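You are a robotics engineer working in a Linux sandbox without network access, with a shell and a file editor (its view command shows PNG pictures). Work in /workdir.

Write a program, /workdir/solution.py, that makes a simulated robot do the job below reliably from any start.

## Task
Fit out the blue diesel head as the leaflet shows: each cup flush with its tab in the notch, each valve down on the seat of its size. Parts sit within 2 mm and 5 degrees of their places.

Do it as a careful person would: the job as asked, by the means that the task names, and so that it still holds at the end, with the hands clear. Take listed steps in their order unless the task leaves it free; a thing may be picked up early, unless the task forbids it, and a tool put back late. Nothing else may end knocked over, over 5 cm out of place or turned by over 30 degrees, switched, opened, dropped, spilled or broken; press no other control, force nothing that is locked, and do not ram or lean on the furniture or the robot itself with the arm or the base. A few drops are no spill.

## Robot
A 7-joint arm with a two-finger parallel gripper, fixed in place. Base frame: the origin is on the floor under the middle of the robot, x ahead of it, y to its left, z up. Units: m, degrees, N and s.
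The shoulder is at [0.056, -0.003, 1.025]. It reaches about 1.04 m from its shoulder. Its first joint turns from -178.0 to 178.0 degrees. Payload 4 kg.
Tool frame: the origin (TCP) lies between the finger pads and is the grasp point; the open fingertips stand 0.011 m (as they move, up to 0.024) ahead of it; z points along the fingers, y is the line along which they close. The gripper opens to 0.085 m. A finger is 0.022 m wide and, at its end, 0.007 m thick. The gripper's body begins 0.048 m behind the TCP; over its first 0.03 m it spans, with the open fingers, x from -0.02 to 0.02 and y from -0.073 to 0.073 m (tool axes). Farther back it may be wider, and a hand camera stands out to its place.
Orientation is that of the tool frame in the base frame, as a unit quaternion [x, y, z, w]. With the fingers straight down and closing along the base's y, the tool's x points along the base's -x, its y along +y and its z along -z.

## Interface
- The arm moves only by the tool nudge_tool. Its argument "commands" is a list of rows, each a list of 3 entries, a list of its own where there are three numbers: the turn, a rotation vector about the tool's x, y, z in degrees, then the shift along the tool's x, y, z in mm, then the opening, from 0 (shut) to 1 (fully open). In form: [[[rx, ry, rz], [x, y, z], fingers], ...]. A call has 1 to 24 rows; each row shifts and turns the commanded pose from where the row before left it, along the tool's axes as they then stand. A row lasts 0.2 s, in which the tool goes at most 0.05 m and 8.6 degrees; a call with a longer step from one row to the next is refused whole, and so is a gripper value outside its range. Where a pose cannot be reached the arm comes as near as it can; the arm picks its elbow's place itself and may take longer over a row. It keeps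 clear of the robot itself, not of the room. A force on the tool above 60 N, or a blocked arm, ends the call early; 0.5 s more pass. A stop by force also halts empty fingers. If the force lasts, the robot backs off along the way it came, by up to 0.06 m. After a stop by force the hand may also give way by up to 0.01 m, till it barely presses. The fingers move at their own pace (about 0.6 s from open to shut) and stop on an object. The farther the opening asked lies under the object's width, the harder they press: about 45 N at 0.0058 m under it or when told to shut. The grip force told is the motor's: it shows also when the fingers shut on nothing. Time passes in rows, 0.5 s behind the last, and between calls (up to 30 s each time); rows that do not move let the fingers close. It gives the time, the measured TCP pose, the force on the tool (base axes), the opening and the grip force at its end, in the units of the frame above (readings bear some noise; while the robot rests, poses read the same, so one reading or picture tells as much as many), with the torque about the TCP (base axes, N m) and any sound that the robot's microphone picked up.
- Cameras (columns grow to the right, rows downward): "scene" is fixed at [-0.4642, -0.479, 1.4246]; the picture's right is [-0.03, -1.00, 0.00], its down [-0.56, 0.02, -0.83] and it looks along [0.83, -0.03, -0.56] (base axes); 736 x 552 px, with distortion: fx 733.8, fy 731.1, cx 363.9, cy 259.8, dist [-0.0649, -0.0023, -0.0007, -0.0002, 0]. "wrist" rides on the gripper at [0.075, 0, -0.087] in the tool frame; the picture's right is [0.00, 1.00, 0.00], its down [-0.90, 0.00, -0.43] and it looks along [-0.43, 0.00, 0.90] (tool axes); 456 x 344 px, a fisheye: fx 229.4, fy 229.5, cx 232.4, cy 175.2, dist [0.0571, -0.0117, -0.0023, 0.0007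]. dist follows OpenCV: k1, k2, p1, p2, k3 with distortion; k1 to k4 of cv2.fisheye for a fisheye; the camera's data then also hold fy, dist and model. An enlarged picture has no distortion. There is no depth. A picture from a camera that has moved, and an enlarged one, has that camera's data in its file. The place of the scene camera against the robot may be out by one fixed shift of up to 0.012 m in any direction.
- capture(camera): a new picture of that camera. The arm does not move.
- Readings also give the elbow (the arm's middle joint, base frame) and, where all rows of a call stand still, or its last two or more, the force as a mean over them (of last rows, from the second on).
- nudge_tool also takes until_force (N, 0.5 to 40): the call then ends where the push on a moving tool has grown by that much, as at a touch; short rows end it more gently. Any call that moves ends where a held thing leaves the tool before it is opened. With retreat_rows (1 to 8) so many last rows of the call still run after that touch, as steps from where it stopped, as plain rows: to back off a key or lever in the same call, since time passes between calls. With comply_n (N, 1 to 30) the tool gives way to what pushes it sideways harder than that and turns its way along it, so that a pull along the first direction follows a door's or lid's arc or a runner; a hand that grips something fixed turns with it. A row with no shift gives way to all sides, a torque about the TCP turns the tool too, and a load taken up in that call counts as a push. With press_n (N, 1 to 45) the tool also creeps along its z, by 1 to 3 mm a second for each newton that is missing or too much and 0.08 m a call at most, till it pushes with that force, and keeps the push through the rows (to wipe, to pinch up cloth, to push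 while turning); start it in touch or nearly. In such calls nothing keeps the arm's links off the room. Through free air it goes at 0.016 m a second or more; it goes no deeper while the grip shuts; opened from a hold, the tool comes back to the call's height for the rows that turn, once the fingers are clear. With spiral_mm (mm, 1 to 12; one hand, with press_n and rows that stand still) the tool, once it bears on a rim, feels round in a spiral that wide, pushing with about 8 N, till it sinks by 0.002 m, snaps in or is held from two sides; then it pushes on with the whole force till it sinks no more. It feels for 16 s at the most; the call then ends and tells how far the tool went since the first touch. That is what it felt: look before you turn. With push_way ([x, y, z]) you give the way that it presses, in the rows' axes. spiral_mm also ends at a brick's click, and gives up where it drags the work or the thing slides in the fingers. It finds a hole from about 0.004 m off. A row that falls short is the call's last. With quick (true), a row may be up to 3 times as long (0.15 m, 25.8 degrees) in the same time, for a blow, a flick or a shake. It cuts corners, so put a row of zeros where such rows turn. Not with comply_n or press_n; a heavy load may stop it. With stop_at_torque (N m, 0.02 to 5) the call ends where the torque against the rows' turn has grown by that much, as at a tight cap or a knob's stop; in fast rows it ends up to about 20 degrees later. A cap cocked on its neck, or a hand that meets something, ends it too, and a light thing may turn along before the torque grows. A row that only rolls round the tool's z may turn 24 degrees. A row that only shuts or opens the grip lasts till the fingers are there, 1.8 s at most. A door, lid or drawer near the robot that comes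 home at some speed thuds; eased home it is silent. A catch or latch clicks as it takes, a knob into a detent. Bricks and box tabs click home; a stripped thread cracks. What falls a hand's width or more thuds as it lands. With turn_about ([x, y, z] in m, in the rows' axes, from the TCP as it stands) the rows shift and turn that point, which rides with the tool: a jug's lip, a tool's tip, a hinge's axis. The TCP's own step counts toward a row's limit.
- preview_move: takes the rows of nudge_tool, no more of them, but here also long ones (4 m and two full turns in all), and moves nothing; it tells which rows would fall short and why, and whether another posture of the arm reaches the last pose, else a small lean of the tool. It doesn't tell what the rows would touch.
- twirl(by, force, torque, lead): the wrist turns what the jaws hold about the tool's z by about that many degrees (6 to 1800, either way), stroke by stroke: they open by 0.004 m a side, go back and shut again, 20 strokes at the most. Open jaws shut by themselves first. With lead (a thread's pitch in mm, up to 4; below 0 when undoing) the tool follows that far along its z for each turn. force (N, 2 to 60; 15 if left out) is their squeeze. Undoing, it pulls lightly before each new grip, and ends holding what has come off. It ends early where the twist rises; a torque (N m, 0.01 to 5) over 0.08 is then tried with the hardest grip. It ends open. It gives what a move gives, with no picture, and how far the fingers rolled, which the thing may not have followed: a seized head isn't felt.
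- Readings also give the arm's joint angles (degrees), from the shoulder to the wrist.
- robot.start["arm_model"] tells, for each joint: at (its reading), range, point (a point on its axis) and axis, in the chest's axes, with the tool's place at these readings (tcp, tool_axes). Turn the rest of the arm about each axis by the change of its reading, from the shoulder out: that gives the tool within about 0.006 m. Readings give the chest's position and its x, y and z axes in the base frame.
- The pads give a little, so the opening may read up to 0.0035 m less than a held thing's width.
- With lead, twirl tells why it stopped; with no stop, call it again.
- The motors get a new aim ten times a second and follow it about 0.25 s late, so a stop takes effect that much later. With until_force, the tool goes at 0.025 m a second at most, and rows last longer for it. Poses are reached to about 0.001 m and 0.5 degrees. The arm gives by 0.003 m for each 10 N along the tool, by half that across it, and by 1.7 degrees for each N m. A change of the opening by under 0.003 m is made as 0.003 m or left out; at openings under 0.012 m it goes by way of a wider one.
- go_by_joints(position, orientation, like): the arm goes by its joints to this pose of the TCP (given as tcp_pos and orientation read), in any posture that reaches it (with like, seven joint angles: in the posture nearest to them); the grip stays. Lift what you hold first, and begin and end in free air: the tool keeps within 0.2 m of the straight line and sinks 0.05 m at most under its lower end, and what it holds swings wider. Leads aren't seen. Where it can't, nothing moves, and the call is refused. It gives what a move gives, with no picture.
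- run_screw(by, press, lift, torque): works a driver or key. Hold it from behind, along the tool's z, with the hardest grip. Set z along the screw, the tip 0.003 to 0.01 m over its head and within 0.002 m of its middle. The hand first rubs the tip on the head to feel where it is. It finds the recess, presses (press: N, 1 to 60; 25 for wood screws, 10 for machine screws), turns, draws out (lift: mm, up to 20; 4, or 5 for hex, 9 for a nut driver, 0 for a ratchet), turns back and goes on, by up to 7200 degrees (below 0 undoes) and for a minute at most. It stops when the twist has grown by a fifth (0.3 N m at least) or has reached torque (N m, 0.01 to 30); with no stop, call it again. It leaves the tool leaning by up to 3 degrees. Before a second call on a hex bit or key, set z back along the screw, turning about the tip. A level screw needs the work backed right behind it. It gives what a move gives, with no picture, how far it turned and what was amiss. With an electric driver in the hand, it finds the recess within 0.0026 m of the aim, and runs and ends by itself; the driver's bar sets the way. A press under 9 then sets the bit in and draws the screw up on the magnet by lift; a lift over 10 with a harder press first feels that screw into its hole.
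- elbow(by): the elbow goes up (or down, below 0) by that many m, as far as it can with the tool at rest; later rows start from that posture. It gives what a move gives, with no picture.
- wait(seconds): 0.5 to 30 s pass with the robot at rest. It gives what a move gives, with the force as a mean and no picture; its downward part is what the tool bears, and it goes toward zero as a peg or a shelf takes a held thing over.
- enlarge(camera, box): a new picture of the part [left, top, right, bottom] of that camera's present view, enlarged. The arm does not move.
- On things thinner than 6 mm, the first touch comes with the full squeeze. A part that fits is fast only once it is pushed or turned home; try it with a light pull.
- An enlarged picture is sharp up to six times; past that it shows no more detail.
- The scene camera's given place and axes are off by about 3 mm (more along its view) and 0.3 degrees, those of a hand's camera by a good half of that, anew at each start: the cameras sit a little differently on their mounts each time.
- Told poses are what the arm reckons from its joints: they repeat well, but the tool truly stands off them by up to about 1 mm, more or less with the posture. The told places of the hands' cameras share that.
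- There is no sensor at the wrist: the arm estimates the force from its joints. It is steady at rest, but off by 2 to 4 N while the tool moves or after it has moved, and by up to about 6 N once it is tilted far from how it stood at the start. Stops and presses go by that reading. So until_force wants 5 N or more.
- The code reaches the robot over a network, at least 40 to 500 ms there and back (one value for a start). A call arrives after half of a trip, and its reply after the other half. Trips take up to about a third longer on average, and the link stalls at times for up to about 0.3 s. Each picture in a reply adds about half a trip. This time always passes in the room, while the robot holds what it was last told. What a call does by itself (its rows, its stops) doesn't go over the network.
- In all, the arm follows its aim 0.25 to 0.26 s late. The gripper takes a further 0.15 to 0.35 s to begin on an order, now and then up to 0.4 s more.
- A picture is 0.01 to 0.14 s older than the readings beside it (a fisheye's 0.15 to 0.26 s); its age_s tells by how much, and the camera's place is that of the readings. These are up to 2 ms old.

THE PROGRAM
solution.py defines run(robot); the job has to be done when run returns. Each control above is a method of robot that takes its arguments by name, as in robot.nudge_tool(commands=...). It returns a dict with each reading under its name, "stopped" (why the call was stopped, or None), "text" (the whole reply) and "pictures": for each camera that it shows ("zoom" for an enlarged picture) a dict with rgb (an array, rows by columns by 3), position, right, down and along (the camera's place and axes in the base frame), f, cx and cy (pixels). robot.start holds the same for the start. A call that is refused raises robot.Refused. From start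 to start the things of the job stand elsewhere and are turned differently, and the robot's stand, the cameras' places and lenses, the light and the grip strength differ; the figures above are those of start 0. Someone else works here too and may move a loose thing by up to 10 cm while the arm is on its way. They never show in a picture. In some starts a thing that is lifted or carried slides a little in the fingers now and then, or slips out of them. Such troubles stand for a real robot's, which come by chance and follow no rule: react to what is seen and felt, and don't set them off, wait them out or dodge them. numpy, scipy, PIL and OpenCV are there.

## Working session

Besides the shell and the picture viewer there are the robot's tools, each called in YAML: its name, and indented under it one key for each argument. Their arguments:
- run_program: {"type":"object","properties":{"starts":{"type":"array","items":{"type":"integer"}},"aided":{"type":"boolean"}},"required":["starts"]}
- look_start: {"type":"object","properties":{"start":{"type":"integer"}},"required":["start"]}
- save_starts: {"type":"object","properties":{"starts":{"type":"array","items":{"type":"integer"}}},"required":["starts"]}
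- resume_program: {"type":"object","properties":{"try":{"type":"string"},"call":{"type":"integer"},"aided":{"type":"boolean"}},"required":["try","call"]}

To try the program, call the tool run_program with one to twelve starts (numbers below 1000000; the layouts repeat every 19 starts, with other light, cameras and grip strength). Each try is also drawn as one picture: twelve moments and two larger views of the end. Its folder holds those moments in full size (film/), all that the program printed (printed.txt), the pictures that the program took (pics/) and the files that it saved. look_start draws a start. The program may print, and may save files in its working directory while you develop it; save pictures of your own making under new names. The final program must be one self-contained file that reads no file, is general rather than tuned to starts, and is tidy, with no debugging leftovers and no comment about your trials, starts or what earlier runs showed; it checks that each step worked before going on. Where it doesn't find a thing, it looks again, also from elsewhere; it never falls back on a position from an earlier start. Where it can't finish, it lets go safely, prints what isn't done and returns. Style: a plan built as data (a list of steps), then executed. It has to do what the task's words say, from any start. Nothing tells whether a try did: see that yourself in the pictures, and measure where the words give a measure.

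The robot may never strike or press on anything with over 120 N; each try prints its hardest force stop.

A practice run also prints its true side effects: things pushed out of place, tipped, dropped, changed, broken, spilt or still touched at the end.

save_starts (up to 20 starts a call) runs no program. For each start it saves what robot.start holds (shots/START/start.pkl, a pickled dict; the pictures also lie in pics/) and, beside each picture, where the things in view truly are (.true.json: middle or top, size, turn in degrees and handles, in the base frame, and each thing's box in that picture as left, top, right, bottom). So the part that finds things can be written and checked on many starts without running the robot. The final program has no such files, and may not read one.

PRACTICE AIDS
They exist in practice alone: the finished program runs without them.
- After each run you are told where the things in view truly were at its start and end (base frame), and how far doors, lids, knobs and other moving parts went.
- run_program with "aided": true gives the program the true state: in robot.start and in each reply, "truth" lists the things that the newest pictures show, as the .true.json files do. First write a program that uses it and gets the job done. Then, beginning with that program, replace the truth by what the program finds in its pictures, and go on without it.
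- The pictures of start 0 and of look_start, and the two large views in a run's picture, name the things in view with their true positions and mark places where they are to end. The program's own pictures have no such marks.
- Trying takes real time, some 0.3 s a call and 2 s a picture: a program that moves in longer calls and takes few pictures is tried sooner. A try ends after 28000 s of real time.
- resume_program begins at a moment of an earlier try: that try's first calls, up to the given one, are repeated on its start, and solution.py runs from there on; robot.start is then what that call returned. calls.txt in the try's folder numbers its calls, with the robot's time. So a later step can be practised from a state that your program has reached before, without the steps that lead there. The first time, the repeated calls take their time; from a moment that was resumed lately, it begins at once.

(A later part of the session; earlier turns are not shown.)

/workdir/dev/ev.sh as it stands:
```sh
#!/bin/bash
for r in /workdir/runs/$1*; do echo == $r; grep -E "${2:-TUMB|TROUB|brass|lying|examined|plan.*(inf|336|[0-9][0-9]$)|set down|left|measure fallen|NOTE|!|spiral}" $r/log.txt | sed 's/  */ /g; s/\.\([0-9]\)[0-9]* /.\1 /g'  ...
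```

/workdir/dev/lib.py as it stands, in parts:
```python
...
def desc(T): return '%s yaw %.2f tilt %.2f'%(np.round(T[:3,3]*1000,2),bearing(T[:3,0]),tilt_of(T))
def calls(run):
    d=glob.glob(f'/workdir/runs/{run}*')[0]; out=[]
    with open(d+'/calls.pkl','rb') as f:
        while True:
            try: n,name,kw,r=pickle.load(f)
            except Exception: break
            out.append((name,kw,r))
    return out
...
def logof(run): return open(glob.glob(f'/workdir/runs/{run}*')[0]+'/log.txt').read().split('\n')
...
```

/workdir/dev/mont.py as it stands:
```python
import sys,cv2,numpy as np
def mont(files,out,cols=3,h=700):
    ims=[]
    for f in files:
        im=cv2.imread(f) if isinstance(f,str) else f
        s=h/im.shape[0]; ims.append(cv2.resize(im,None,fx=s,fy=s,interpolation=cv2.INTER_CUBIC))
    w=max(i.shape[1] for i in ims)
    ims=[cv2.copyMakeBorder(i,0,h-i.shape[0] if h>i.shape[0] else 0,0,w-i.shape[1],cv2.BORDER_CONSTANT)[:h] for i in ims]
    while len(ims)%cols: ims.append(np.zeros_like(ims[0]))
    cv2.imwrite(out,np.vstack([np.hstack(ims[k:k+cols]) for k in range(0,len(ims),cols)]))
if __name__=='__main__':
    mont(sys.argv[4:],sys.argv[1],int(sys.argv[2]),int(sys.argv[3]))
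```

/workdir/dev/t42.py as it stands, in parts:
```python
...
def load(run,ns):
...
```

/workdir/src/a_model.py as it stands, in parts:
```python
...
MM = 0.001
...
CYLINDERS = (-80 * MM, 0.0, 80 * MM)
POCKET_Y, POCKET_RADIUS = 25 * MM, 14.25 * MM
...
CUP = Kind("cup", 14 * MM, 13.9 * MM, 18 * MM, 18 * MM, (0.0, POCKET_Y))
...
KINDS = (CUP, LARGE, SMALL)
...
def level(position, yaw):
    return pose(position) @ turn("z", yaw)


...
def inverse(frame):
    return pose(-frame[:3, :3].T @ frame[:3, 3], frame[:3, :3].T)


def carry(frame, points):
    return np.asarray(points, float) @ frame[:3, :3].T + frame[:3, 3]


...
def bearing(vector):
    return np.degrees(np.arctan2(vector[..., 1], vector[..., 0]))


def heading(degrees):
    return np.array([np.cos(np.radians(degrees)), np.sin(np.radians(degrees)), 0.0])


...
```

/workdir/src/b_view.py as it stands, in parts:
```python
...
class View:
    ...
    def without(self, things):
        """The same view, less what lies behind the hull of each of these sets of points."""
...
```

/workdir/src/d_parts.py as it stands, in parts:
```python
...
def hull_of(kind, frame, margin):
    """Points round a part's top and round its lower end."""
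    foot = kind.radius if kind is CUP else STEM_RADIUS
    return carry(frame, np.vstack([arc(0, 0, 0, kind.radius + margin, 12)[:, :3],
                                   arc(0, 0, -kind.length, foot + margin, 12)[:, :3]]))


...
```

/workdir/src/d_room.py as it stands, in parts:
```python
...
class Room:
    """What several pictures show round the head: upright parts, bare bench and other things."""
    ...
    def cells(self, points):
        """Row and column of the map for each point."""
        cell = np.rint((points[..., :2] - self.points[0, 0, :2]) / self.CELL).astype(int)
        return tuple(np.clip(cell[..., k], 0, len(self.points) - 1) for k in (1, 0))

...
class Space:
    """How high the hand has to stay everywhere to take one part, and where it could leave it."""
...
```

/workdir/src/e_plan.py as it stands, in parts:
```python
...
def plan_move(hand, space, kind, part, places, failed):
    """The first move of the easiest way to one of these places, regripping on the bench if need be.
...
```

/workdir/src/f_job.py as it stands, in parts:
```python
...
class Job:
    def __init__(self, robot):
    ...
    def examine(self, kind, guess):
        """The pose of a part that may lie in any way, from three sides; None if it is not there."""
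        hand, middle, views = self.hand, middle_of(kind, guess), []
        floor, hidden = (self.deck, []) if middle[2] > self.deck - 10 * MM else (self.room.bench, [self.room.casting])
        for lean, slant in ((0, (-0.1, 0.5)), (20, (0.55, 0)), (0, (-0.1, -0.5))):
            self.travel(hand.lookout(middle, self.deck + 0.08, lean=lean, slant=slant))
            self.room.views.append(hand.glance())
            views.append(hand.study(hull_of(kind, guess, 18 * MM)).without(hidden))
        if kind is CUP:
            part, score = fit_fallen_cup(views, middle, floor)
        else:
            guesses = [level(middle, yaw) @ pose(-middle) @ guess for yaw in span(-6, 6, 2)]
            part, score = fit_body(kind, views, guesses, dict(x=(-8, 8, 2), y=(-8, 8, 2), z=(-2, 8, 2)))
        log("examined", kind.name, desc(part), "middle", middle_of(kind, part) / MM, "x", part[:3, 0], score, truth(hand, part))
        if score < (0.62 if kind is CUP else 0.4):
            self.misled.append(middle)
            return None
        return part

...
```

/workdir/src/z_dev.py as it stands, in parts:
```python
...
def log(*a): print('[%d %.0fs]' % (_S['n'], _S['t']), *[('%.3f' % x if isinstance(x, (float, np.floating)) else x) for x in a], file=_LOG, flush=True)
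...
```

run_program:
  starts: [37,38,39,40,41,42,43,44,45,48,50,69]

```text
start 37: the program ran to its end; ended at 621 s after 362 calls; force stops 0; side effects: none; picture: runs/022_start37/film.png
truly, at the start (base frame, m): large intake valve middle [0.322, -0.462, 0.795], turned -141.0 degrees; small exhaust valve middle [0.364, -0.427, 0.795], turned -141.0 degrees; precombustion cup middle [0.194, -0.555, 0.749], turned -98.0 degrees; large intake valve middle [0.331, -0.385, 0.795], turned -141.0 degrees; small exhaust valve middle [0.279, -0.496, 0.795], turned -141.0 degrees; precombustion cup middle [0.153, -0.705, 0.749], turned -165.0 degrees; large intake valve middle [0.245, -0.454, 0.795], turned -141.0 degrees; small exhaust valve middle [0.288, -0.42, 0.795], turned -141.0 degrees; precombustion cup middle [0.071, -0.693, 0.749], turned -108.0 degrees
truly, at the end (base frame, m): large intake valve middle [0.29, -0.674, 0.806], turned 178.0 degrees; small exhaust valve middle [0.376, -0.589, 0.806], turned -159.0 degrees; precombustion cup middle [0.248, -0.658, 0.846], turned -134.0 degrees; large intake valve middle [0.347, -0.618, 0.806], turned -164.0 degrees; small exhaust valve middle [0.319, -0.645, 0.806], turned -172.0 degrees; precombustion cup middle [0.361, -0.545, 0.846], turned -136.0 degrees; large intake valve middle [0.403, -0.561, 0.806], turned -120.0 degrees; small exhaust valve middle [0.263, -0.702, 0.806], turned 180.0 degrees; precombustion cup middle [0.305, -0.602, 0.846], turned -135.0 degrees; leaflet middle [0.459, -0.754, 0.873], turned -134.0 degrees; valve block middle [0.305, -0.441, 0.76], turned -141.0 degrees
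cup: it is not where it was seen; trying again
All cups and valves are fitted.

start 38: the program ran to its end; ended at 579 s after 336 calls; force stops 0; side effects: none; picture: runs/022_start38/film.png
truly, at the start (base frame, m): large intake valve middle [0.329, -0.446, 0.795], turned -139.0 degrees; small exhaust valve middle [0.371, -0.41, 0.795], turned -139.0 degrees; precombustion cup middle [0.206, -0.569, 0.749], turned -86.0 degrees; large intake valve middle [0.335, -0.369, 0.795], turned -139.0 degrees; small exhaust valve middle [0.287, -0.482, 0.795], turned -139.0 degrees; precombustion cup middle [0.156, -0.616, 0.749], turned -154.0 degrees; large intake valve middle [0.252, -0.441, 0.795], turned -139.0 degrees; small exhaust valve middle [0.294, -0.405, 0.795], turned -139.0 degrees; precombustion cup middle [0.136, -0.787, 0.749], turned -68.0 degrees; valve block middle [0.311, -0.426, 0.76], turned -139.0 degrees
truly, at the end (base frame, m): large intake valve middle [0.347, -0.618, 0.806], turned -156.0 degrees; small exhaust valve middle [0.376, -0.588, 0.806], turned -155.0 degrees; precombustion cup middle [0.248, -0.658, 0.846], turned -135.0 degrees; large intake valve middle [0.29, -0.674, 0.806], turned -169.0 degrees; small exhaust valve middle [0.319, -0.645, 0.806], turned -166.0 degrees; precombustion cup middle [0.305, -0.602, 0.846], turned -136.0 degrees; large intake valve middle [0.404, -0.561, 0.806], turned 173.0 degrees; small exhaust valve middle [0.263, -0.702, 0.806], turned 179.0 degrees; precombustion cup middle [0.361, -0.545, 0.846], turned -132.0 degrees; leaflet middle [0.46, -0.75, 0.873], turned -137.0 degrees; valve block middle [0.311, -0.426, 0.76], turned -139.0 degrees
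All cups and valves are fitted.

start 39: the program ran to its end; ended at 481 s after 311 calls; force stops 0; side effects: none; picture: runs/022_start39/film.png
truly, at the start (base frame, m): large intake valve middle [0.302, -0.47, 0.795], turned -142.0 degrees; small exhaust valve middle [0.346, -0.436, 0.795], turned -142.0 degrees; precombustion cup middle [0.191, -0.549, 0.749], turned -96.0 degrees; large intake valve middle [0.313, -0.394, 0.795], turned -142.0 degrees; small exhaust valve middle [0.259, -0.504, 0.795], turned -142.0 degrees; precombustion cup middle [0.129, -0.698, 0.749], turned -133.0 degrees; large intake valve middle [0.226, -0.461, 0.795], turned -142.0 degrees; small exhaust valve middle [0.269, -0.427, 0.795], turned -142.0 degrees; precombustion cup middle [0.135, -0.632, 0.749], turned -72.0 degrees
truly, at the end (base frame, m): large intake valve middle [0.347, -0.618, 0.806], turned -167.0 degrees; small exhaust valve middle [0.263, -0.702, 0.806], turned -178.0 degrees; precombustion cup middle [0.248, -0.658, 0.846], turned -133.0 degrees; large intake valve middle [0.29, -0.674, 0.806], turned 178.0 degrees; small exhaust valve middle [0.376, -0.589, 0.806], turned -123.0 degrees; precombustion cup middle [0.305, -0.602, 0.846], turned -135.0 degrees; large intake valve middle [0.404, -0.561, 0.806], turned -129.0 degrees; small exhaust valve middle [0.319, -0.645, 0.806], turned -170.0 degrees; precombustion cup middle [0.361, -0.545, 0.846], turned -133.0 degrees; leaflet middle [0.444, -0.767, 0.873], turned -136.0 degrees; valve block middle [0.286, -0.449, 0.76], turned -142.0 degrees
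All cups and valves are fitted.

start 40: the program ran to its end; ended at 565 s after 332 calls; force stops 0; side effects: none; picture: runs/022_start40/film.png
truly, at the start (base frame, m): large intake valve middle [0.36, -0.432, 0.795], turned -137.0 degrees; small exhaust valve middle [0.4, -0.395, 0.795], turned -137.0 degrees; precombustion cup middle [0.243, -0.532, 0.749], turned -79.0 degrees; large intake valve middle [0.363, -0.355, 0.795], turned -137.0 degrees; small exhaust valve middle [0.32, -0.47, 0.795], turned -137.0 degrees; precombustion cup middle [0.201, -0.574, 0.749], turned -130.0 degrees; large intake valve middle [0.283, -0.431, 0.795], turned -137.0 degrees; small exhaust valve middle [0.323, -0.393, 0.795], turned -137.0 degrees; precombustion cup middle [0.16, -0.739, 0.749], turned -80.0 degrees; valve block middle [0.342, -0.413, 0.76], turned -137.0 degrees
truly, at the end (base frame, m): large intake valve middle [0.29, -0.674, 0.806], turned -172.0 degrees; small exhaust valve middle [0.376, -0.589, 0.806], turned -155.0 degrees; precombustion cup middle [0.248, -0.658, 0.846], turned -134.0 degrees; large intake valve middle [0.347, -0.618, 0.806], turned -166.0 degrees; small exhaust valve middle [0.263, -0.702, 0.806], turned -158.0 degrees; precombustion cup middle [0.361, -0.545, 0.846], turned -136.0 degrees; large intake valve middle [0.403, -0.561, 0.806], turned 30.0 degrees; small exhaust valve middle [0.319, -0.645, 0.806], turned 180.0 degrees; precombustion cup middle [0.305, -0.602, 0.846], turned -136.0 degrees; leaflet middle [0.472, -0.734, 0.873], turned -136.0 degrees; valve block middle [0.342, -0.413, 0.76], turned -137.0 degrees
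cup: the arm was stopped on its way: stopped in row 6: the held thing left the tool; the commanded pose is now the measured one; trying again
All cups and valves are fitted.

start 41: the program ran to its end; ended at 541 s after 350 calls; force stops 0; side effects: none; picture: runs/022_start41/film.png
truly, at the start (base frame, m): large intake valve middle [0.324, -0.438, 0.795], turned -133.0 degrees; small exhaust valve middle [0.362, -0.397, 0.795], turned -133.0 degrees; precombustion cup middle [0.18, -0.526, 0.749], turned -81.0 degrees; large intake valve middle [0.323, -0.361, 0.795], turned -133.0 degrees; small exhaust valve middle [0.287, -0.478, 0.795], turned -133.0 degrees; precombustion cup middle [0.119, -0.568, 0.749], turned -144.0 degrees; large intake valve middle [0.247, -0.441, 0.795], turned -133.0 degrees; small exhaust valve middle [0.285, -0.401, 0.795], turned -133.0 degrees; precombustion cup middle [0.097, -0.677, 0.749], turned -42.0 degrees; valve block middle [0.305, -0.419, 0.76], turned -133.0 degrees
truly, at the end (base frame, m): large intake valve middle [0.403, -0.561, 0.806], turned -170.0 degrees; small exhaust valve middle [0.376, -0.589, 0.806], turned -155.0 degrees; precombustion cup middle [0.361, -0.545, 0.846], turned -134.0 degrees; large intake valve middle [0.29, -0.674, 0.806], turned 180.0 degrees; small exhaust valve middle [0.319, -0.645, 0.806], turned -150.0 degrees; precombustion cup middle [0.305, -0.602, 0.846], turned -134.0 degrees; large intake valve middle [0.347, -0.618, 0.806], turned 3.0 degrees; small exhaust valve middle [0.263, -0.702, 0.806], turned -154.0 degrees; precombustion cup middle [0.248, -0.658, 0.846], turned -135.0 degrees; leaflet middle [0.485, -0.724, 0.873], turned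 -136.0 degrees; valve block middle [0.305, -0.419, 0.76], turned -133.0 degrees
All cups and valves are fitted.

start 42: the program ran to its end; ended at 562 s after 364 calls; force stops 0; side effects: none; picture: runs/022_start42/film.png
truly, at the start (base frame, m): large intake valve middle [0.312, -0.492, 0.795], turned -138.0 degrees; small exhaust valve middle [0.353, -0.455, 0.795], turned -138.0 degrees; precombustion cup middle [0.195, -0.575, 0.749], turned -79.0 degrees; large intake valve middle [0.317, -0.415, 0.795], turned -138.0 degrees; small exhaust valve middle [0.271, -0.529, 0.795], turned -138.0 degrees; precombustion cup middle [0.158, -0.634, 0.749], turned -149.0 degrees; large intake valve middle [0.235, -0.489, 0.795], turned -138.0 degrees; small exhaust valve middle [0.276, -0.452, 0.795], turned -138.0 degrees; precombustion cup middle [0.11, -0.603, 0.749], turned -74.0 degrees; valve block middle [0.294, -0.472, 0.76], turned -138.0 degrees
truly, at the end (base frame, m): large intake valve middle [0.404, -0.561, 0.806], turned 60.0 degrees; small exhaust valve middle [0.376, -0.589, 0.806], turned 92.0 degrees; precombustion cup middle [0.361, -0.545, 0.846], turned -133.0 degrees; large intake valve middle [0.29, -0.674, 0.806], turned -150.0 degrees; small exhaust valve middle [0.32, -0.645, 0.806], turned -140.0 degrees; precombustion cup middle [0.248, -0.659, 0.846], turned -137.0 degrees; large intake valve middle [0.347, -0.618, 0.806], turned -123.0 degrees; small exhaust valve middle [0.263, -0.702, 0.806], turned -170.0 degrees; precombustion cup middle [0.305, -0.602, 0.846], turned -133.0 degrees; leaflet middle [0.43, -0.772, 0.873], turned -137.0 degrees; valve block middle [0.294, -0.472, 0.76], turned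 -138.0 degrees
All cups and valves are fitted.

start 43: the program ran to its end; ended at 544 s after 339 calls; force stops 0; side effects: none; picture: runs/022_start43/film.png
truly, at the start (base frame, m): large intake valve middle [0.298, -0.504, 0.795], turned -135.0 degrees; small exhaust valve middle [0.337, -0.466, 0.795], turned -135.0 degrees; precombustion cup middle [0.181, -0.573, 0.749], turned -88.0 degrees; large intake valve middle [0.299, -0.427, 0.795], turned -135.0 degrees; small exhaust valve middle [0.259, -0.543, 0.795], turned -135.0 degrees; precombustion cup middle [0.15, -0.621, 0.749], turned -157.0 degrees; large intake valve middle [0.221, -0.504, 0.795], turned -135.0 degrees; small exhaust valve middle [0.26, -0.466, 0.795], turned -135.0 degrees; precombustion cup middle [0.091, -0.636, 0.749], turned -38.0 degrees; valve block middle [0.279, -0.485, 0.76], turned -135.0 degrees
truly, at the end (base frame, m): large intake valve middle [0.404, -0.561, 0.806], turned -118.0 degrees; small exhaust valve middle [0.376, -0.589, 0.806], turned -128.0 degrees; precombustion cup middle [0.248, -0.659, 0.846], turned -133.0 degrees; large intake valve middle [0.29, -0.674, 0.806], turned 92.0 degrees; small exhaust valve middle [0.263, -0.702, 0.806], turned -150.0 degrees; precombustion cup middle [0.362, -0.545, 0.846], turned -136.0 degrees; large intake valve middle [0.347, -0.618, 0.806], turned 11.0 degrees; small exhaust valve middle [0.319, -0.645, 0.806], turned -148.0 degrees; precombustion cup middle [0.305, -0.602, 0.846], turned -137.0 degrees; leaflet middle [0.455, -0.743, 0.873], turned -136.0 degrees; valve block middle [0.279, -0.485, 0.76], turned -135.0 degrees
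All cups and valves are fitted.

start 44: the program ran to its end; ended at 547 s after 342 calls; force stops 0; side effects: none; picture: runs/022_start44/film.png
truly, at the start (base frame, m): large intake valve middle [0.335, -0.427, 0.795], turned -137.0 degrees; small exhaust valve middle [0.375, -0.389, 0.795], turned -137.0 degrees; precombustion cup middle [0.207, -0.533, 0.749], turned -117.0 degrees; large intake valve middle [0.339, -0.35, 0.795], turned -137.0 degrees; small exhaust valve middle [0.295, -0.464, 0.795], turned -137.0 degrees; precombustion cup middle [0.151, -0.605, 0.749], turned -139.0 degrees; large intake valve middle [0.258, -0.424, 0.795], turned -137.0 degrees; small exhaust valve middle [0.298, -0.387, 0.795], turned -137.0 degrees; precombustion cup middle [0.106, -0.675, 0.749], turned -70.0 degrees; valve block middle [0.317, -0.407, 0.76], turned -137.0 degrees
truly, at the end (base frame, m): large intake valve middle [0.347, -0.618, 0.806], turned -161.0 degrees; small exhaust valve middle [0.376, -0.589, 0.806], turned -160.0 degrees; precombustion cup middle [0.362, -0.545, 0.846], turned -138.0 degrees; large intake valve middle [0.291, -0.674, 0.806], turned -171.0 degrees; small exhaust valve middle [0.319, -0.645, 0.806], turned -160.0 degrees; precombustion cup middle [0.305, -0.602, 0.846], turned -135.0 degrees; large intake valve middle [0.403, -0.561, 0.806], turned 32.0 degrees; small exhaust valve middle [0.263, -0.702, 0.806], turned -168.0 degrees; precombustion cup middle [0.248, -0.658, 0.846], turned -133.0 degrees; leaflet middle [0.416, -0.781, 0.873], turned -137.0 degrees; valve block middle [0.317, -0.407, 0.76], turned -137.0 degrees
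All cups and valves are fitted.

start 45: the program ran to its end; ended at 570 s after 325 calls; force stops 0; side effects: none; picture: runs/022_start45/film.png
truly, at the start (base frame, m): large intake valve middle [0.331, -0.45, 0.795], turned -130.0 degrees; small exhaust valve middle [0.367, -0.408, 0.795], turned -130.0 degrees; precombustion cup middle [0.175, -0.501, 0.749], turned -101.0 degrees; large intake valve middle [0.325, -0.373, 0.795], turned -130.0 degrees; small exhaust valve middle [0.296, -0.492, 0.795], turned -130.0 degrees; precombustion cup middle [0.13, -0.728, 0.749], turned -180.0 degrees; large intake valve middle [0.255, -0.457, 0.795], turned -130.0 degrees; small exhaust valve middle [0.29, -0.415, 0.795], turned -130.0 degrees; precombustion cup middle [0.151, -0.639, 0.749], turned -108.0 degrees; valve block middle [0.311, -0.433, 0.76], turned -130.0 degrees
truly, at the end (base frame, m): large intake valve middle [0.404, -0.561, 0.806], turned -137.0 degrees; small exhaust valve middle [0.376, -0.588, 0.806], turned -143.0 degrees; precombustion cup middle [0.305, -0.602, 0.846], turned -135.0 degrees; large intake valve middle [0.347, -0.618, 0.806], turned -178.0 degrees; small exhaust valve middle [0.319, -0.645, 0.806], turned -151.0 degrees; precombustion cup middle [0.361, -0.545, 0.846], turned -137.0 degrees; large intake valve middle [0.291, -0.674, 0.806], turned -146.0 degrees; small exhaust valve middle [0.263, -0.702, 0.806], turned -150.0 degrees; precombustion cup middle [0.248, -0.658, 0.846], turned -134.0 degrees; leaflet middle [0.465, -0.744, 0.873], turned -133.0 degrees; valve block middle [0.311, -0.432, 0.76], turned -130.0 degrees
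All cups and valves are fitted.

start 48: the program ran to its end; ended at 525 s after 333 calls; force stops 0; side effects: none; picture: runs/022_start48/film.png
truly, at the start (base frame, m): large intake valve middle [0.303, -0.478, 0.795], turned -144.0 degrees; small exhaust valve middle [0.347, -0.446, 0.795], turned -144.0 degrees; precombustion cup middle [0.16, -0.555, 0.749], turned -105.0 degrees; large intake valve middle [0.315, -0.402, 0.795], turned -144.0 degrees; small exhaust valve middle [0.259, -0.511, 0.795], turned -144.0 degrees; precombustion cup middle [0.122, -0.593, 0.749], turned -152.0 degrees; large intake valve middle [0.227, -0.467, 0.795], turned -144.0 degrees; small exhaust valve middle [0.271, -0.435, 0.795], turned -144.0 degrees; precombustion cup middle [0.073, -0.638, 0.749], turned -44.0 degrees; valve block middle [0.287, -0.456, 0.76], turned -144.0 degrees
truly, at the end (base frame, m): large intake valve middle [0.347, -0.618, 0.806], turned -178.0 degrees; small exhaust valve middle [0.263, -0.702, 0.806], turned -175.0 degrees; precombustion cup middle [0.362, -0.545, 0.846], turned -138.0 degrees; large intake valve middle [0.29, -0.674, 0.806], turned 180.0 degrees; small exhaust valve middle [0.376, -0.589, 0.806], turned -138.0 degrees; precombustion cup middle [0.305, -0.602, 0.846], turned -135.0 degrees; large intake valve middle [0.403, -0.561, 0.806], turned 109.0 degrees; small exhaust valve middle [0.319, -0.645, 0.806], turned -175.0 degrees; precombustion cup middle [0.248, -0.658, 0.846], turned -135.0 degrees; leaflet middle [0.448, -0.752, 0.873], turned -133.0 degrees; valve block middle [0.287, -0.456, 0.76], turned -144.0 degrees
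All cups and valves are fitted.

start 50: the program ran to its end; ended at 765 s after 482 calls; force stops 0; side effects: none; picture: runs/022_start50/film.png
truly, at the start (base frame, m): large intake valve middle [0.32, -0.445, 0.795], turned -141.0 degrees; small exhaust valve middle [0.363, -0.41, 0.795], turned -141.0 degrees; precombustion cup middle [0.148, -0.719, 0.749], turned -120.0 degrees; large intake valve middle [0.329, -0.368, 0.795], turned -141.0 degrees; small exhaust valve middle [0.277, -0.479, 0.795], turned -141.0 degrees; precombustion cup middle [0.247, -0.551, 0.749], turned -166.0 degrees; large intake valve middle [0.243, -0.437, 0.795], turned -141.0 degrees; small exhaust valve middle [0.286, -0.403, 0.795], turned -141.0 degrees; precombustion cup middle [0.151, -0.605, 0.749], turned -107.0 degrees; valve block middle [0.303, -0.424, 0.76], turned -141.0 degrees
truly, at the end (base frame, m): large intake valve middle [0.404, -0.561, 0.806], turned -158.0 degrees; small exhaust valve middle [0.376, -0.589, 0.806], turned -167.0 degrees; precombustion cup middle [0.248, -0.659, 0.846], turned -134.0 degrees; large intake valve middle [0.291, -0.674, 0.806], turned -180.0 degrees; small exhaust valve middle [0.319, -0.645, 0.806], turned -177.0 degrees; precombustion cup middle [0.362, -0.545, 0.846], turned -134.0 degrees; large intake valve middle [0.347, -0.618, 0.806], turned -169.0 degrees; small exhaust valve middle [0.263, -0.702, 0.806], turned 180.0 degrees; precombustion cup middle [0.305, -0.602, 0.846], turned -136.0 degrees; leaflet middle [0.449, -0.754, 0.873], turned -133.0 degrees; valve block middle [0.303, -0.424, 0.76], turned -141.0 degrees
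cup: the arm was stopped on its way: stopped in row 7: the held thing left the tool; the commanded pose is now the measured one; trying again
All cups and valves are fitted.

start 69: the program ran to its end; ended at 476 s after 327 calls; force stops 0; side effects: none; picture: runs/022_start69/film.png
truly, at the start (base frame, m): large intake valve middle [0.32, -0.445, 0.795], turned -141.0 degrees; small exhaust valve middle [0.363, -0.411, 0.795], turned -141.0 degrees; precombustion cup middle [0.148, -0.719, 0.749], turned -120.0 degrees; large intake valve middle [0.329, -0.368, 0.795], turned -141.0 degrees; small exhaust valve middle [0.277, -0.479, 0.795], turned -141.0 degrees; precombustion cup middle [0.247, -0.551, 0.749], turned -166.0 degrees; large intake valve middle [0.243, -0.437, 0.795], turned -141.0 degrees; small exhaust valve middle [0.286, -0.403, 0.795], turned -141.0 degrees; precombustion cup middle [0.151, -0.605, 0.749], turned -107.0 degrees; valve block middle [0.303, -0.424, 0.76], turned -141.0 degrees
truly, at the end (base frame, m): large intake valve middle [0.347, -0.618, 0.806], turned -168.0 degrees; small exhaust valve middle [0.376, -0.589, 0.806], turned -161.0 degrees; precombustion cup middle [0.248, -0.659, 0.846], turned -132.0 degrees; large intake valve middle [0.29, -0.674, 0.806], turned -173.0 degrees; small exhaust valve middle [0.319, -0.645, 0.806], turned -172.0 degrees; precombustion cup middle [0.362, -0.545, 0.846], turned -137.0 degrees; large intake valve middle [0.403, -0.561, 0.806], turned -123.0 degrees; small exhaust valve middle [0.263, -0.702, 0.806], turned -176.0 degrees; precombustion cup middle [0.305, -0.602, 0.846], turned -133.0 degrees; leaflet middle [0.449, -0.754, 0.873],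 turned -133.0 degrees; valve block middle [0.303, -0.424, 0.76], turned -141.0 degrees
All cups and valves are fitted.
```

```bash
cd /workdir && cat > dev/stat.py <<'E'
import sys,glob,re,numpy as np
def nums(s): return [float(x) for x in re.findall(r'-?\d+\.\d*(?:e-?\d+)?|-?\d+',s)]
for d in sorted(sum([glob.glob('/workdir/runs/%s*'%a) for a in sys.argv[1:]],[])):
    L=open(d+'/log.txt').read().split('\n')
    g=lambda k:[l.split(k,1)[1] for l in L if '] '+k in l]
    m=nums(g('mount')[0]); felt=nums(g('felt')[0])[0]
    first=g('first'); tih=[nums(l)[-1] for l in g('top in hand')]; tip=[nums(l)[-1] for l in g('tip')]
    slide=max(-nums(l)[2] for l in g('top in hand'))
    ch=[nums(l) for l in g('check cup')][-3:]
    cv=[nums(l) for l in g('check large valve')+g('check small valve')]
    hh=[nums(l)[-1] for l in g('head here')]
    print(d[-11:],'yaw %.2f felt %.1f'%(m[9],felt),'miss',sum('False' in l for l in first),'spi',len(g('spiral')),'tch',len(g('! touched')),'press',len(g('press')),'down',len(g('set down')),'tih %.2f tip %.2f hh %.2f slide %.0f'%(min(tih),min(tip),min(hh),slide),'ang',[round(c[4],1) for c in ch],'vz %.1f vs %.2f'%(max(c[3] for c in cv),min(c[5]-c[6] for c in cv)))
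E
python3 dev/stat.py 021 022
```

```text
021_start27 yaw 45.04 felt -1.6 miss 2 spi 2 tch 0 press 7 down 0 tih 0.84 tip 0.92 hh 0.91 slide 0 ang [1.4, 0.1, -2.3] vz 0.3 vs 0.53
021_start28 yaw 44.91 felt -1.0 miss 0 spi 0 tch 0 press 1 down 0 tih 0.80 tip 0.91 hh 0.94 slide 0 ang [-1.8, 0.9, -0.3] vz 0.6 vs 0.66
021_start29 yaw 45.08 felt -1.2 miss 0 spi 0 tch 0 press 1 down 0 tih 0.70 tip 0.93 hh 0.95 slide 0 ang [1.5, 1.1, -2.8] vz 1.0 vs 0.40
021_start30 yaw 44.95 felt -1.5 miss 0 spi 0 tch 0 press 2 down 0 tih 0.53 tip 0.93 hh 0.87 slide 19 ang [3.0, -0.8, -1.2] vz 0.7 vs 0.56
021_start31 yaw 45.03 felt -1.5 miss 0 spi 0 tch 0 press 1 down 1 tih 0.01 tip 0.92 hh 0.95 slide 0 ang [2.8, 1.9, -2.9] vz 0.5 vs 0.52
021_start32 yaw 44.91 felt -0.8 miss 0 spi 0 tch 0 press 3 down 1 tih 0.63 tip 0.93 hh 0.92 slide 13 ang [3.1, 3.0, -2.1] vz 0.4 vs 0.38
021_start33 yaw 44.94 felt -1.8 miss 1 spi 1 tch 0 press 1 down 1 tih 0.34 tip 0.91 hh 0.93 slide 19 ang [1.3, 2.3, 1.7] vz 1.5 vs -0.31
021_start34 yaw 45.08 felt -1.6 miss 0 spi 0 tch 0 press 1 down 0 tih 0.69 tip 0.93 hh 0.91 slide 0 ang [3.1, -0.4, -0.9] vz 0.3 vs 0.50
021_start35 yaw 44.94 felt -1.5 miss 0 spi 0 tch 0 press 1 down 0 tih 0.70 tip 0.93 hh 0.94 slide 0 ang [-0.1, 2.8, -1.5] vz 0.3 vs 0.54
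021_start36 yaw 44.81 felt -0.5 miss 0 spi 0 tch 0 press 1 down 0 tih 0.76 tip 0.93 hh 0.94 slide 0 ang [2.8, 1.1, -2.3] vz 0.7 vs 0.54
022_start37 yaw 45.07 felt -0.9 miss 1 spi 1 tch 0 press 1 down 1 tih 0.83 tip 0.91 hh 0.92 slide 0 ang [1.4, 0.3, -1.7] vz 0.4 vs 0.63
022_start38 yaw 45.01 felt -0.7 miss 0 spi 0 tch 0 press 1 down 1 tih 0.77 tip 0.91 hh 0.95 slide 0 ang [-0.3, -1.4, 2.9] vz 0.6 vs 0.61
022_start39 yaw 45.06 felt -1.4 miss 1 spi 1 tch 0 press 0 down 0 tih 0.78 tip 0.92 hh 0.92 slide 0 ang [1.9, -0.1, 3.0] vz 0.8 vs 0.53
022_start40 yaw 44.90 felt -1.5 miss 3 spi 3 tch 0 press 0 down 0 tih 0.71 tip 0.91 hh 0.91 slide 5 ang [2.3, -1.6, -0.9] vz 0.6 vs 0.59
022_start41 yaw 44.86 felt -0.6 miss 0 spi 0 tch 0 press 3 down 0 tih 0.71 tip 0.92 hh 0.91 slide 0 ang [-0.5, 0.2, 2.3] vz 0.8 vs 0.55
022_start42 yaw 45.03 felt -2.3 miss 2 spi 2 tch 0 press 5 down 0 tih 0.67 tip 0.90 hh 0.93 slide 3 ang [-3.8, 2.3, 1.7] vz 0.9 vs 0.58
022_start43 yaw 44.88 felt 0.0 miss 0 spi 0 tch 0 press 4 down 0 tih 0.68 tip 0.91 hh 0.94 slide 0 ang [1.6, -1.8, -1.7] vz 0.5 vs 0.53
022_start44 yaw 44.98 felt -0.0 miss 1 spi 1 tch 0 press 2 down 0 tih 0.66 tip 0.92 hh 0.92 slide 0 ang [-1.7, -2.8, -2.7] vz 0.6 vs 0.58
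022_start45 yaw 44.91 felt -1.8 miss 2 spi 2 tch 0 press 1 down 0 tih 0.66 tip 0.93 hh 0.93 slide 0 ang [0.6, 0.5, -2.2] vz 0.5 vs 0.58
022_start48 yaw 44.98 felt -0.7 miss 0 spi 0 tch 0 press 2 down 0 tih 0.79 tip 0.92 hh 0.92 slide 0 ang [0.4, 0.7, -2.7] vz 0.5 vs 0.53
022_start50 yaw 44.86 felt -1.1 miss 1 spi 1 tch 0 press 1 down 4 tih 0.01 tip 0.91 hh 0.93 slide 13 ang [1.3, -0.8, 0.9] vz 0.9 vs 0.32
022_start69 yaw 44.90 felt -0.8 miss 1 spi 1 tch 0 press 2 down 0 tih 0.05 tip 0.93 hh 0.94 slide 0 ang [3.1, 2.6, -2.1] vz 0.6 vs 0.58
```

```bash
cd /workdir && dev/ev.sh 022_start50 "TROUB|examined|set down|NOTE|!|spiral|plan.*(inf|[1-9][0-9]+$)" 170; dev/ev.sh 022_start69 "TROUB|examined|set down|NOTE|!|spiral|plan.*cost [1-9][0-9]|in hand" 170 | head -16
```

```text
== /workdir/runs/022_start50
[30 57s] NOTE nudge_tool ['heard: thud', 'stopped in row 7: the held thing left the tool; the commanded pose is now the measured one']
[30 57s] TROUBLE the arm was stopped on its way: stopped in row 7: the held thing left the tool; the commanded pose is now the measured one
[41 69s] plan [ 152.1 -719.9 757.81] yaw 150.0 tilt 0.0 cost inf inf grip 0 lean 32.0 swing -166.4 420
[54 97s] examined cup [ 250.2 -552.5 757.06] yaw 102.0 tilt 0.7 middle [ 250.3 -552.4 748.06] x [-0.2 0.9 0. ] 0.9 
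[69 126s] spiral 6.8 [0.2, 1.1, -0.6] [-2.3 -1.1 -6.8 ] stopped in row 4: it sank and bears again, or is held from two sides; the commanded pose is now the measured one
[82 143s] plan [ 152.5 -719.8 757.81] yaw 150.0 tilt 0.0 cost inf inf grip 0 lean 32.0 swing -166.4 420
[91 156s] examined cup [ 138.8 -670.0 753.22] yaw 158.9 tilt 91.8 middle [ 142.1 -661.7 753.51] x [-0.8 0.3 0.36] 0.6 
[91 156s] plan [ 138.8 -670.0 753.22] yaw 158.9 tilt 91.8 cost 115.3 13.7 grip 454 lean 58.9 swing 86.2 420
[102 195s] set down [ 140.8 -580.3 754.76] yaw -79.3 tilt 89.9 for [ 140.4 -580.3 753.81] yaw 0.0 tilt 90.0 [0.5, 0.3, -0.4] 0.0 
[156 273s] examined cup [ 143.1 -610.2 753.56] yaw -88.4 tilt 90.1 middle [ 152.1 -610.0 753.58] x [ 0.0 -0.7 -0.71] 0.8 
[156 273s] plan [ 143.1 -610.2 753.56] yaw -88.4 tilt 90.1 cost 291.8 9.1 grip 412 lean 4.9 swing -7.4 420
[166 300s] set down [ 57.4 -669.1 752.53] yaw -179.9 tilt 90.0 for [ 56.9 -668.8 753.81] yaw 180.0 tilt 90.0 [0.1, 1.4, 4.0] 0.0 
[184 325s] examined cup [ 51.5 -670.0 753.13] yaw 179.8 tilt 89.5 middle [ 51.5 -679.0 753.06] x [-0.7 0. -0.71] 0.8 
[184 325s] plan [ 51.5 -670.0 753.13] yaw 179.8 tilt 89.5 cost 214.8 5.3 grip 404 lean 35.0 swing -73.5 420
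[194 355s] set down [ 55.2 -690.2 751.37] yaw 0.1 tilt 90.1 for [ 54.4 -689.3 753.81] yaw -0.0 tilt 90.0 [1.2, 2.9, 4.8] 0.0 
[213 386s] examined cup [ 55.6 -689.8 753.21] yaw -0.3 tilt 89.8 middle [ 55.7 -680.8 753.19] x [ 0.8 -0.0 0.59] 0.7 
[213 386s] plan [ 55.6 -689.8 753.21] yaw -0.3 tilt 89.8 cost 115.7 3.2 grip 463 lean 24.0 swing -101.2 420
[223 416s] set down [ 49.6 -671.9 754.11] yaw 136.6 tilt 90.2 for [ 49.1 -673.3 753.81] yaw -30.0 tilt 90.0 [-0.7, 1.7, -0.1] 0.0 
[242 447s] examined cup [ 50.2 -673.7 754.2 ] yaw -117.8 tilt 90.1 middle [ 58.2 -677.8 754.21] x [-0.1 -0.1 0.98] 0.8 
== /workdir/runs/022_start69
[22 40s] plan [ 247.2 -554.3 757.84] yaw 110.0 tilt 0.0 cost 40.3 35.0 grip 183 lean 8.0 swing 7.9 0
[28 56s] top in hand [-0.0 0.5 0. 0. -0. 0.09] 0.909
[31 61s] top in hand [ 0. 0.0 0.0 -0. -0. -0.23] 0.976
[31 61s] free in hand [ 0.2 -0.0 0.3 0.2 0.1 -0.2 ] 0.973
[31 61s] in hand [ 0.4 -0.9 13.73] [ 307.0 -603.7 888.28] yaw 135.1 tilt 0.1 
[56 92s] plan [ 247.8 -553.3 757.84] yaw 100.0 tilt 0.0 cost 75.7 70.0 grip 201 lean 8.0 swing 10.0 0
[62 106s] top in hand [ 0.0 1.1 0. -0. 0. 0.23] 0.986
[65 112s] top in hand [ 0. 0.0 0.0 -0. 0. 0.05] 0.965
[65 112s] free in hand [ 0.3 -0.0 0.2 -0.2 0.2 0.23] 0.973
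[65 112s] in hand [-0.0 -1.0 15.77] [ 251.0 -659.6 886.95] yaw 135.0 tilt 0.3 
[80 130s] plan [ 247.6 -554.6 757.84] yaw 110.0 tilt 0.0 cost 75.3 70.0 grip 183 lean 8.0 swing 7.9 0
[87 149s] top in hand [-1.4 3.0 -0. 0. 0. 7.08] 0.047
[90 154s] top in hand [ 0. 0.7 3.9 -0. 0. 0.4 ] 0.610
[90 154s] free in hand [-1.6 1.0 0.1 -0.0 0.3 0.08] 0.872
[90 154s] in hand [-1.9 -1.0 13.84] [ 363.6 -548.4 887.01] yaw 134.6 tilt 0.4 
```

```bash
cd /workdir && sed -i 's/if score < (0.62 if kind is CUP else 0.4):/if score < (0.58 if kind is CUP else 0.4):/' src/f_job.py; grep "^\[91 .*examined" runs/022_start50/log.txt; cat dev/t52.py; grep -h -A12 "not where" runs/022_start37/log.txt runs/021_start35/log.txt runs/021_start31/log.txt| grep "upright cup\|TROU" | cut -c1-100;  grep -h -B12 "not where" runs/022_start37/log.txt runs/021_start35/log.txt | grep "plan" | cut -c1-100
```

```text
[91 156s] examined cup [ 138.8  -670.07  753.22] yaw 158.93 tilt 91.86 middle [ 142.14 -661.72  753.51] x [-0.87  0.34  0.36] 0.696 
from t42 import *
g=Room.__init__.__globals__; g['log']=lambda *a:None
C,hand,head,views=load(sys.argv[1],map(int,sys.argv[2:5]))
places={c:head@level((CYLINDERS[c],POCKET_Y,0),90) for c in range(3)}
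room=Room(head,views,KINDS); cups=room.upright[CUP]
rng=np.random.default_rng(0); n=0; tot=[]; ims=[]
while n<12:
    src=cups[rng.integers(len(cups))]
    a=rng.uniform(0,360); p=src[:3,3]+heading(a)*rng.uniform(0,0.12); p[2]=room.bench
    room.upright[CUP]=[c for c in cups if c is not src]
    room.views=[v.without([hull_of(CUP,src,5*MM)]) for v in views]
    way=[turn('x',180),lying(CUP)@turn('z',rng.uniform(-130,130)),lying(CUP)@turn('z',rng.choice([-130,130]))][n%3]
    part=level(p,rng.uniform(0,360))@way
    if not (room.bare[room.cells(p)] and ndimage.distance_transform_edt(room.bare)[room.cells(p)]>6): continue
    n+=1; out=[]
    for k in range(8):
        m=plan_move(hand,Space(room,CUP,part),CUP,part,places,[]); out.append('%.0f'%m.cost)
        if not np.isfinite(m.cost) or m.cylinder is not None: break
        part=m.rest; mid=middle_of(CUP,part); out[-1]+='@%.2f'%np.hypot(*(mid-hand.shoulder)[:2])
        part=level(mid+np.r_[rng.normal(0,0.002,2),0],rng.normal(0,2))@pose(-mid)@part
        if 45<tilt_of(part)<135: part=part@turn('z',rng.uniform(-22,22))
    if out[-1]=='inf':
        sp=Space(room,CUP,part); G=GRIPS[CUP]+loose_grips(part); e=efforts(hand,sp,[part],G)[0]
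        print(desc(part),carry(inverse(head),part[:3,3]).round(3),part[:3,2].round(2),np.isfinite(e).sum(),e.min(),np.array(sp.free_spots(hand.shoulder)).round(3).tolist(),[c[:2,3].round(3).tolist() for c in room.upright[CUP]])
        im=mapimg(room,sp,np.array([part[:3,3]]*1),2).copy(); ims.append(im)
    print((n-1)%3,' '.join(out)); tot.append(len(out))
print(np.mean(tot))
if ims: cv2.imwrite('/workdir/pics/a.jpg',np.hstack(ims))
[33 66s] TROUBLE it is not where it was seen
[41 84s] upright cup [ 195.27 -554.43  757.98] yaw 170.00 tilt 0.00 0.961
[41 84s] upright cup [ 151.73 -706.57  757.98] yaw 110.00 tilt 0.00 0.953
[41 84s] upright cup [ 112.54 -772.27  757.98] yaw 150.00 tilt 0.00 0.942
[25 52s] TROUBLE it is not where it was seen
[33 66s] upright cup [ 182.24 -592.54  758.04] yaw 140.00 tilt 0.00 0.952
[33 66s] upright cup [ 207.66 -534.4   758.04] yaw 160.00 tilt 0.00 0.947
[33 66s] upright cup [ 122.48 -785.34  758.04] yaw -160.00 tilt 0.00 0.933
[151 321s] TROUBLE it is not where it was seen
[160 340s] upright cup [ 195.08 -493.06  758.28] yaw 110.00 tilt 0.00 0.968
[22 45s] plan [  72.31 -694.6   757.98] yaw 160.00 tilt 0.00 cost 1.521 0.839 grip 76 lean 0.000 swi
[22 45s] plan [ 194.78 -555.48  757.98] yaw 170.00 tilt 0.00 cost 2.904 1.695 grip 77 lean 8.000 swi
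[22 45s] plan [ 152.59 -707.21  757.98] yaw 100.00 tilt 0.00 cost 116.756 31.098 grip 563 lean 30.00
[22 43s] plan [ 119.52 -610.06  758.04] yaw 140.00 tilt 0.00 cost 0.746 0.103 grip 76 lean 0.000 swi
[22 43s] plan [ 207.23 -533.6   758.04] yaw 160.00 tilt 0.00 cost 1.051 0.407 grip 76 lean 0.000 swi
[22 43s] plan [ 122.83 -785.04  758.04] yaw -160.00 tilt 0.00 cost 26.087 22.149 grip 110 lean 16.00
```

```bash
cd /workdir/dev && cat > t56.py <<'E'
from t42 import *
import lib
g=Room.__init__.__globals__; g['log']=lambda *a:None
rng=np.random.default_rng(1); bad=[]; tot=0; ims=[]
for run in sys.argv[1:]:
    C=calls(run); L=logof(run)
    n0=int([l for l in L if 'upright cup' in l][0][1:].split()[0])
    C,hand,head,views=load(run,[n0-4,n0-2,n0])
    places={c:head@level((CYLINDERS[c],POCKET_Y,0),90) for c in range(3)}
    room=Room(head,views,KINDS); cups=room.upright[CUP]; n=0
    dist=ndimage.distance_transform_edt(room.bare)
    while n<10:
        src=cups[rng.integers(len(cups))]
        p=src[:3,3]+heading(rng.uniform(0,360))*rng.uniform(0.04,0.10)
        if dist[room.cells(p)]<8: continue
        n+=1; tot+=1
        part=level(p,bearing(src[:3,0])+rng.uniform(-30,30))
        room.views=[v.without([hull_of(CUP,src,5*MM)]) for v in views]
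        room.upright[CUP]=[c for c in cups if c is not src]
        m=plan_move(hand,Space(room,CUP,part),CUP,part,places,[]); c=m.cost; c2=None
        if c>150:
            room.upright[CUP]=[]; room.views=[v.without([hull_of(CUP,s,5*MM) for s in cups]) for v in views]
            c2=plan_move(hand,Space(room,CUP,part),CUP,part,places,[]).cost
            print(run,desc(part),(carry(inverse(head),p)[:2]*1000).round(),'%.0f %.0f'%(c,c2),flush=True)
print(tot)
E
(timeout 560 python3 t56.py 021_start27 021_start28 021_start29 021_start30 021_start31 021_start32 021_start33 021_start34 021_start35 > /tmp/a.txt &  timeout 560 python3 t56.py 021_start36 022_start37 022_start38 022_start39 022_start40 022_start41 022_start42 022_start43 022_start44 022_start45 > /tmp/b.txt; wait); cat /tmp/a.txt /tmp/b.txt
```

```text
021_start32 [ 220.82 -607.05  757.8 ] yaw 155.58 tilt 0.00 [-65.  82.] inf inf
021_start32 [ 180.94 -713.01  757.8 ] yaw 124.92 tilt 0.00 [-168.   35.] inf inf
90
021_start36 [ 245.38 -578.94  757.5 ] yaw -163.08 tilt 0.00 [-26.  84.] inf inf
022_start37 [ 273.41 -551.95  758.09] yaw -176.81 tilt 0.00 [13. 84.] inf inf
022_start38 [ 198.67 -628.76  758.2 ] yaw 176.90 tilt 0.00 [-95.  82.] inf inf
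022_start39 [ 201.01 -741.12  758.2 ] yaw 140.02 tilt 0.00 [-172.    3.] inf inf
022_start39 [ 160.24 -606.22  758.2 ] yaw 155.50 tilt 0.00 [-105.  127.] 168 1
022_start40 [ 284.35 -546.9   758.9 ] yaw 167.09 tilt 0.00 [23. 81.] inf inf
022_start42 [ 219.92 -615.19  758.1 ] yaw 123.63 tilt 0.00 [-71.  79.] inf inf
022_start42 [ 210.52 -619.93  758.1 ] yaw 98.27 tilt 0.00 [-81.  82.] inf inf
022_start43 [ 199.75 -632.31  757.7 ] yaw 116.83 tilt 0.00 [-96.  80.] inf inf
100
```

```bash
cd /workdir && for r in 021_start27 022_start42 022_start43 022_start41; do echo == $r; grep -E "check cup|turned|spiral|first False" runs/$r/log.txt | sed 's/  */ /g; s/\.\([0-9]\)[0-9]* /.\1 /g' | cut -c1-90; done
```

```text
== 021_start27
[42 81s] first False 1.6 [-1.7, 0.0, -1.0] [ 0.1 1.0 -1.69] 
[43 99s] spiral 7.9 [-1.6, 1.0, 7.6] [-0.2 1.1 -7.9 ] None
[49 106s] check cup 1 [-0.0 0.0 3.2 ] 7.6 0.9 0.9 
[56 118s] turned -11.1 [-2.2, -2.0, 7.3] 140.846
[59 120s] check cup 1 [-0.1 0.1 3.3] 6.8 0.8 0.9 
[66 133s] turned -12.3 [-1.4, -2.5, 7.4] 139.397
[69 135s] check cup 1 [-0.0 0. 3.11] 7.6 0.8 0.9 
[73 144s] turned -15.1 [-2.1, -0.9, 8.8] 136.929
[76 147s] check cup 1 [-0.0 -0.0 3.13] 7.2 0.8 0.9 
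[80 156s] turned -16.7 [-2.7, -2.6, 8.1] 135.077
[83 158s] check cup 1 [-0.0 -0.0 3.25] 6.1 0.8 0.9 
[88 168s] turned -17.6 [-3.2, -2.8, 9.5] 134.716
[91 170s] check cup 1 [-0.0 0.0 2.89] 5.9 0.8 0.9 
[98 183s] turned -19.4 [-1.7, -1.4, 8.3] 132.458
[101 185s] check cup 1 [-0.0 -0. 3.21] 5.8 0.8 0.9 
[107 197s] turned -21.3 [-1.8, -0.2, 7.5] 130.970
[110 199s] check cup 1 [ 0.1 0.2 -0.24] 0.1 0.9 1.0 
[135 242s] check cup 2 [ 0.0 -0. 0.02] -2.3 0.9 1.0 
[158 280s] first False 2.5 [-2.7, -0.7, -2.1] [-0.0 0.9 -2.51] 
[159 287s] spiral 6.7 [-3.4, -0.4, -0.5] [-0.5 1.5 -6.71] stopped in row 4: it sank and be
[165 293s] check cup 0 [ 0.2 0.3 -0.17] 1.3 0.9 1.0 
[356 618s] check cup 0 [ 0.3 0.2 -0.14] 1.3 0.9 1.0 
[365 624s] check cup 1 [0.1 0.1 0.29] 0.1 0.9 1.0 
[374 630s] check cup 2 [ 0.0 -0.3 0.33] -2.3 0.9 1.0 
== 022_start42
[42 74s] check cup 0 [ 0.0 -0.3 1.2 ] 1.4 0.9 0.9 
[45 82s] turned -4.9 [-1.6, 1.3, 7.1] 140.992
[48 84s] check cup 0 [-0.1 0.0 0.21] -4.6 0.9 1.0 
[53 94s] turned 6.4 [1.2, 3.2, 8.1] 152.344
[56 96s] check cup 0 [-0.1 0. 0.27] -3.2 0.9 1.0 
[78 136s] first False 1.1 [0.9, -0.6, 1.6] [-0.3 -0.3 -1.19] 
[79 148s] spiral 7.6 [-1.1, -0.8, 0.0] [-0.2 -0.6 -7.68] stopped in row 4: it sank and bea
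[85 154s] check cup 1 [ 0.1 -0.4 0.12] 4.4 0.9 1.0 
[91 165s] turned -7.9 [-0.9, 2.1, 8.4] 144.616
[94 167s] check cup 1 [-0.0 -0.2 0.2 ] -2.5 0.9 1.0 
[116 210s] first False 0.3 [-0.3, -0.4, 0.0] [-0.4 0.6 -0.35] 
[117 215s] spiral 6.2 [-0.4, -1.1, 1.5] [-2.3 1.7 -6.22] stopped in row 4: it sank and bea
[124 227s] check cup 2 [0.1 0.0 0.21] 2.3 0.9 1.0 
[325 525s] check cup 0 [-0.0 0.0 -0.2 ] -3.2 0.9 1.0 
[328 532s] turned 6.7 [1.0, 1.7, 8.7] 152.705
[331 535s] check cup 0 [-0.1 0.0 0.34] -2.5 0.9 1.0 
[340 540s] check cup 1 [ 0.1 -0.1 -1.55] -3.7 0.7 0.7 
[345 549s] turned 7.2 [-0.1, 2.8, 8.2] 159.718
[348 552s] check cup 1 [-0.2 0.1 0.19] 2.3 0.9 1.0 
[357 557s] check cup 2 [0.1 0.2 0.48] 1.6 0.9 1.0 
== 022_start43
[41 77s] check cup 2 [-0.0 -0.2 0.32] -1.7 0.9 1.0 
[70 127s] check cup 1 [0.1 0.0 0.27] 4.2 0.9 1.0 
[75 138s] turned -7.7 [0.3, 2.5, 7.7] 144.362
[78 140s] check cup 1 [-0.1 0.2 0.07] -2.6 0.9 1.0 
[104 184s] check cup 0 [ 0.3 0.0 -0.53] 3.1 0.9 1.0 
[110 196s] turned -6.6 [-0.4, 1.1, 8.6] 139.397
[113 198s] check cup 0 [ 0.2 -0.0 -0.11] -3.6 0.9 1.0 
[117 208s] turned 5.4 [-1.3, 3.7, 7.2] 151.650
[120 210s] check cup 0 [-0.0 0.0 0.14] -0.0 0.9 1.0 
[308 514s] check cup 0 [-0.0 0.5 0.16] -3.1 0.9 0.9 
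[311 523s] turned 6.6 [-0.7, 3.7, 7.6] 152.594
[314 525s] check cup 0 [-0.0 0.1 0.27] 1.5 0.9 1.0 
[323 532s] check cup 1 [-0.0 -0.0 0.37] -1.7 0.9 1.0 
[332 538s] check cup 2 [-0.0 -0.1 0.19] -1.6 0.9 1.0 
== 022_start41
[48 83s] check cup 1 [ 0.0 -0.0 0.21] -3.1 0.9 1.0 
[52 92s] turned 6.6 [-0.4, 0.1, 7.6] 158.683
[55 94s] check cup 1 [-0. 0.2 0.03] 0.9 0.9 1.0 
[82 140s] check cup 2 [-0.0 -0.2 0.19] -3.2 0.9 1.0 
[85 148s] turned 6.7 [1.8, 0.8, 7.6] 165.636
[88 150s] check cup 2 [-0.3 -0.1 0.81] 1.3 0.9 1.0 
[130 220s] check cup 0 [-0.0 0.2 0.6 ] 4.9 0.9 1.0 
[136 231s] turned -8.4 [2.2, -0.7, 8.1] 137.694
[139 233s] check cup 0 [ 0.0 -0.1 0.15] 0.1 0.9 1.0 
[325 524s] check cup 0 [ 0.1 -0.0 0.04] -0.4 0.9 1.0 
[334 530s] check cup 1 [-0.0 0. 0.02] 0.1 0.9 1.0 
[343 535s] check cup 2 [-0.1 -0.0 0.37] 2.3 0.9 1.0 
```

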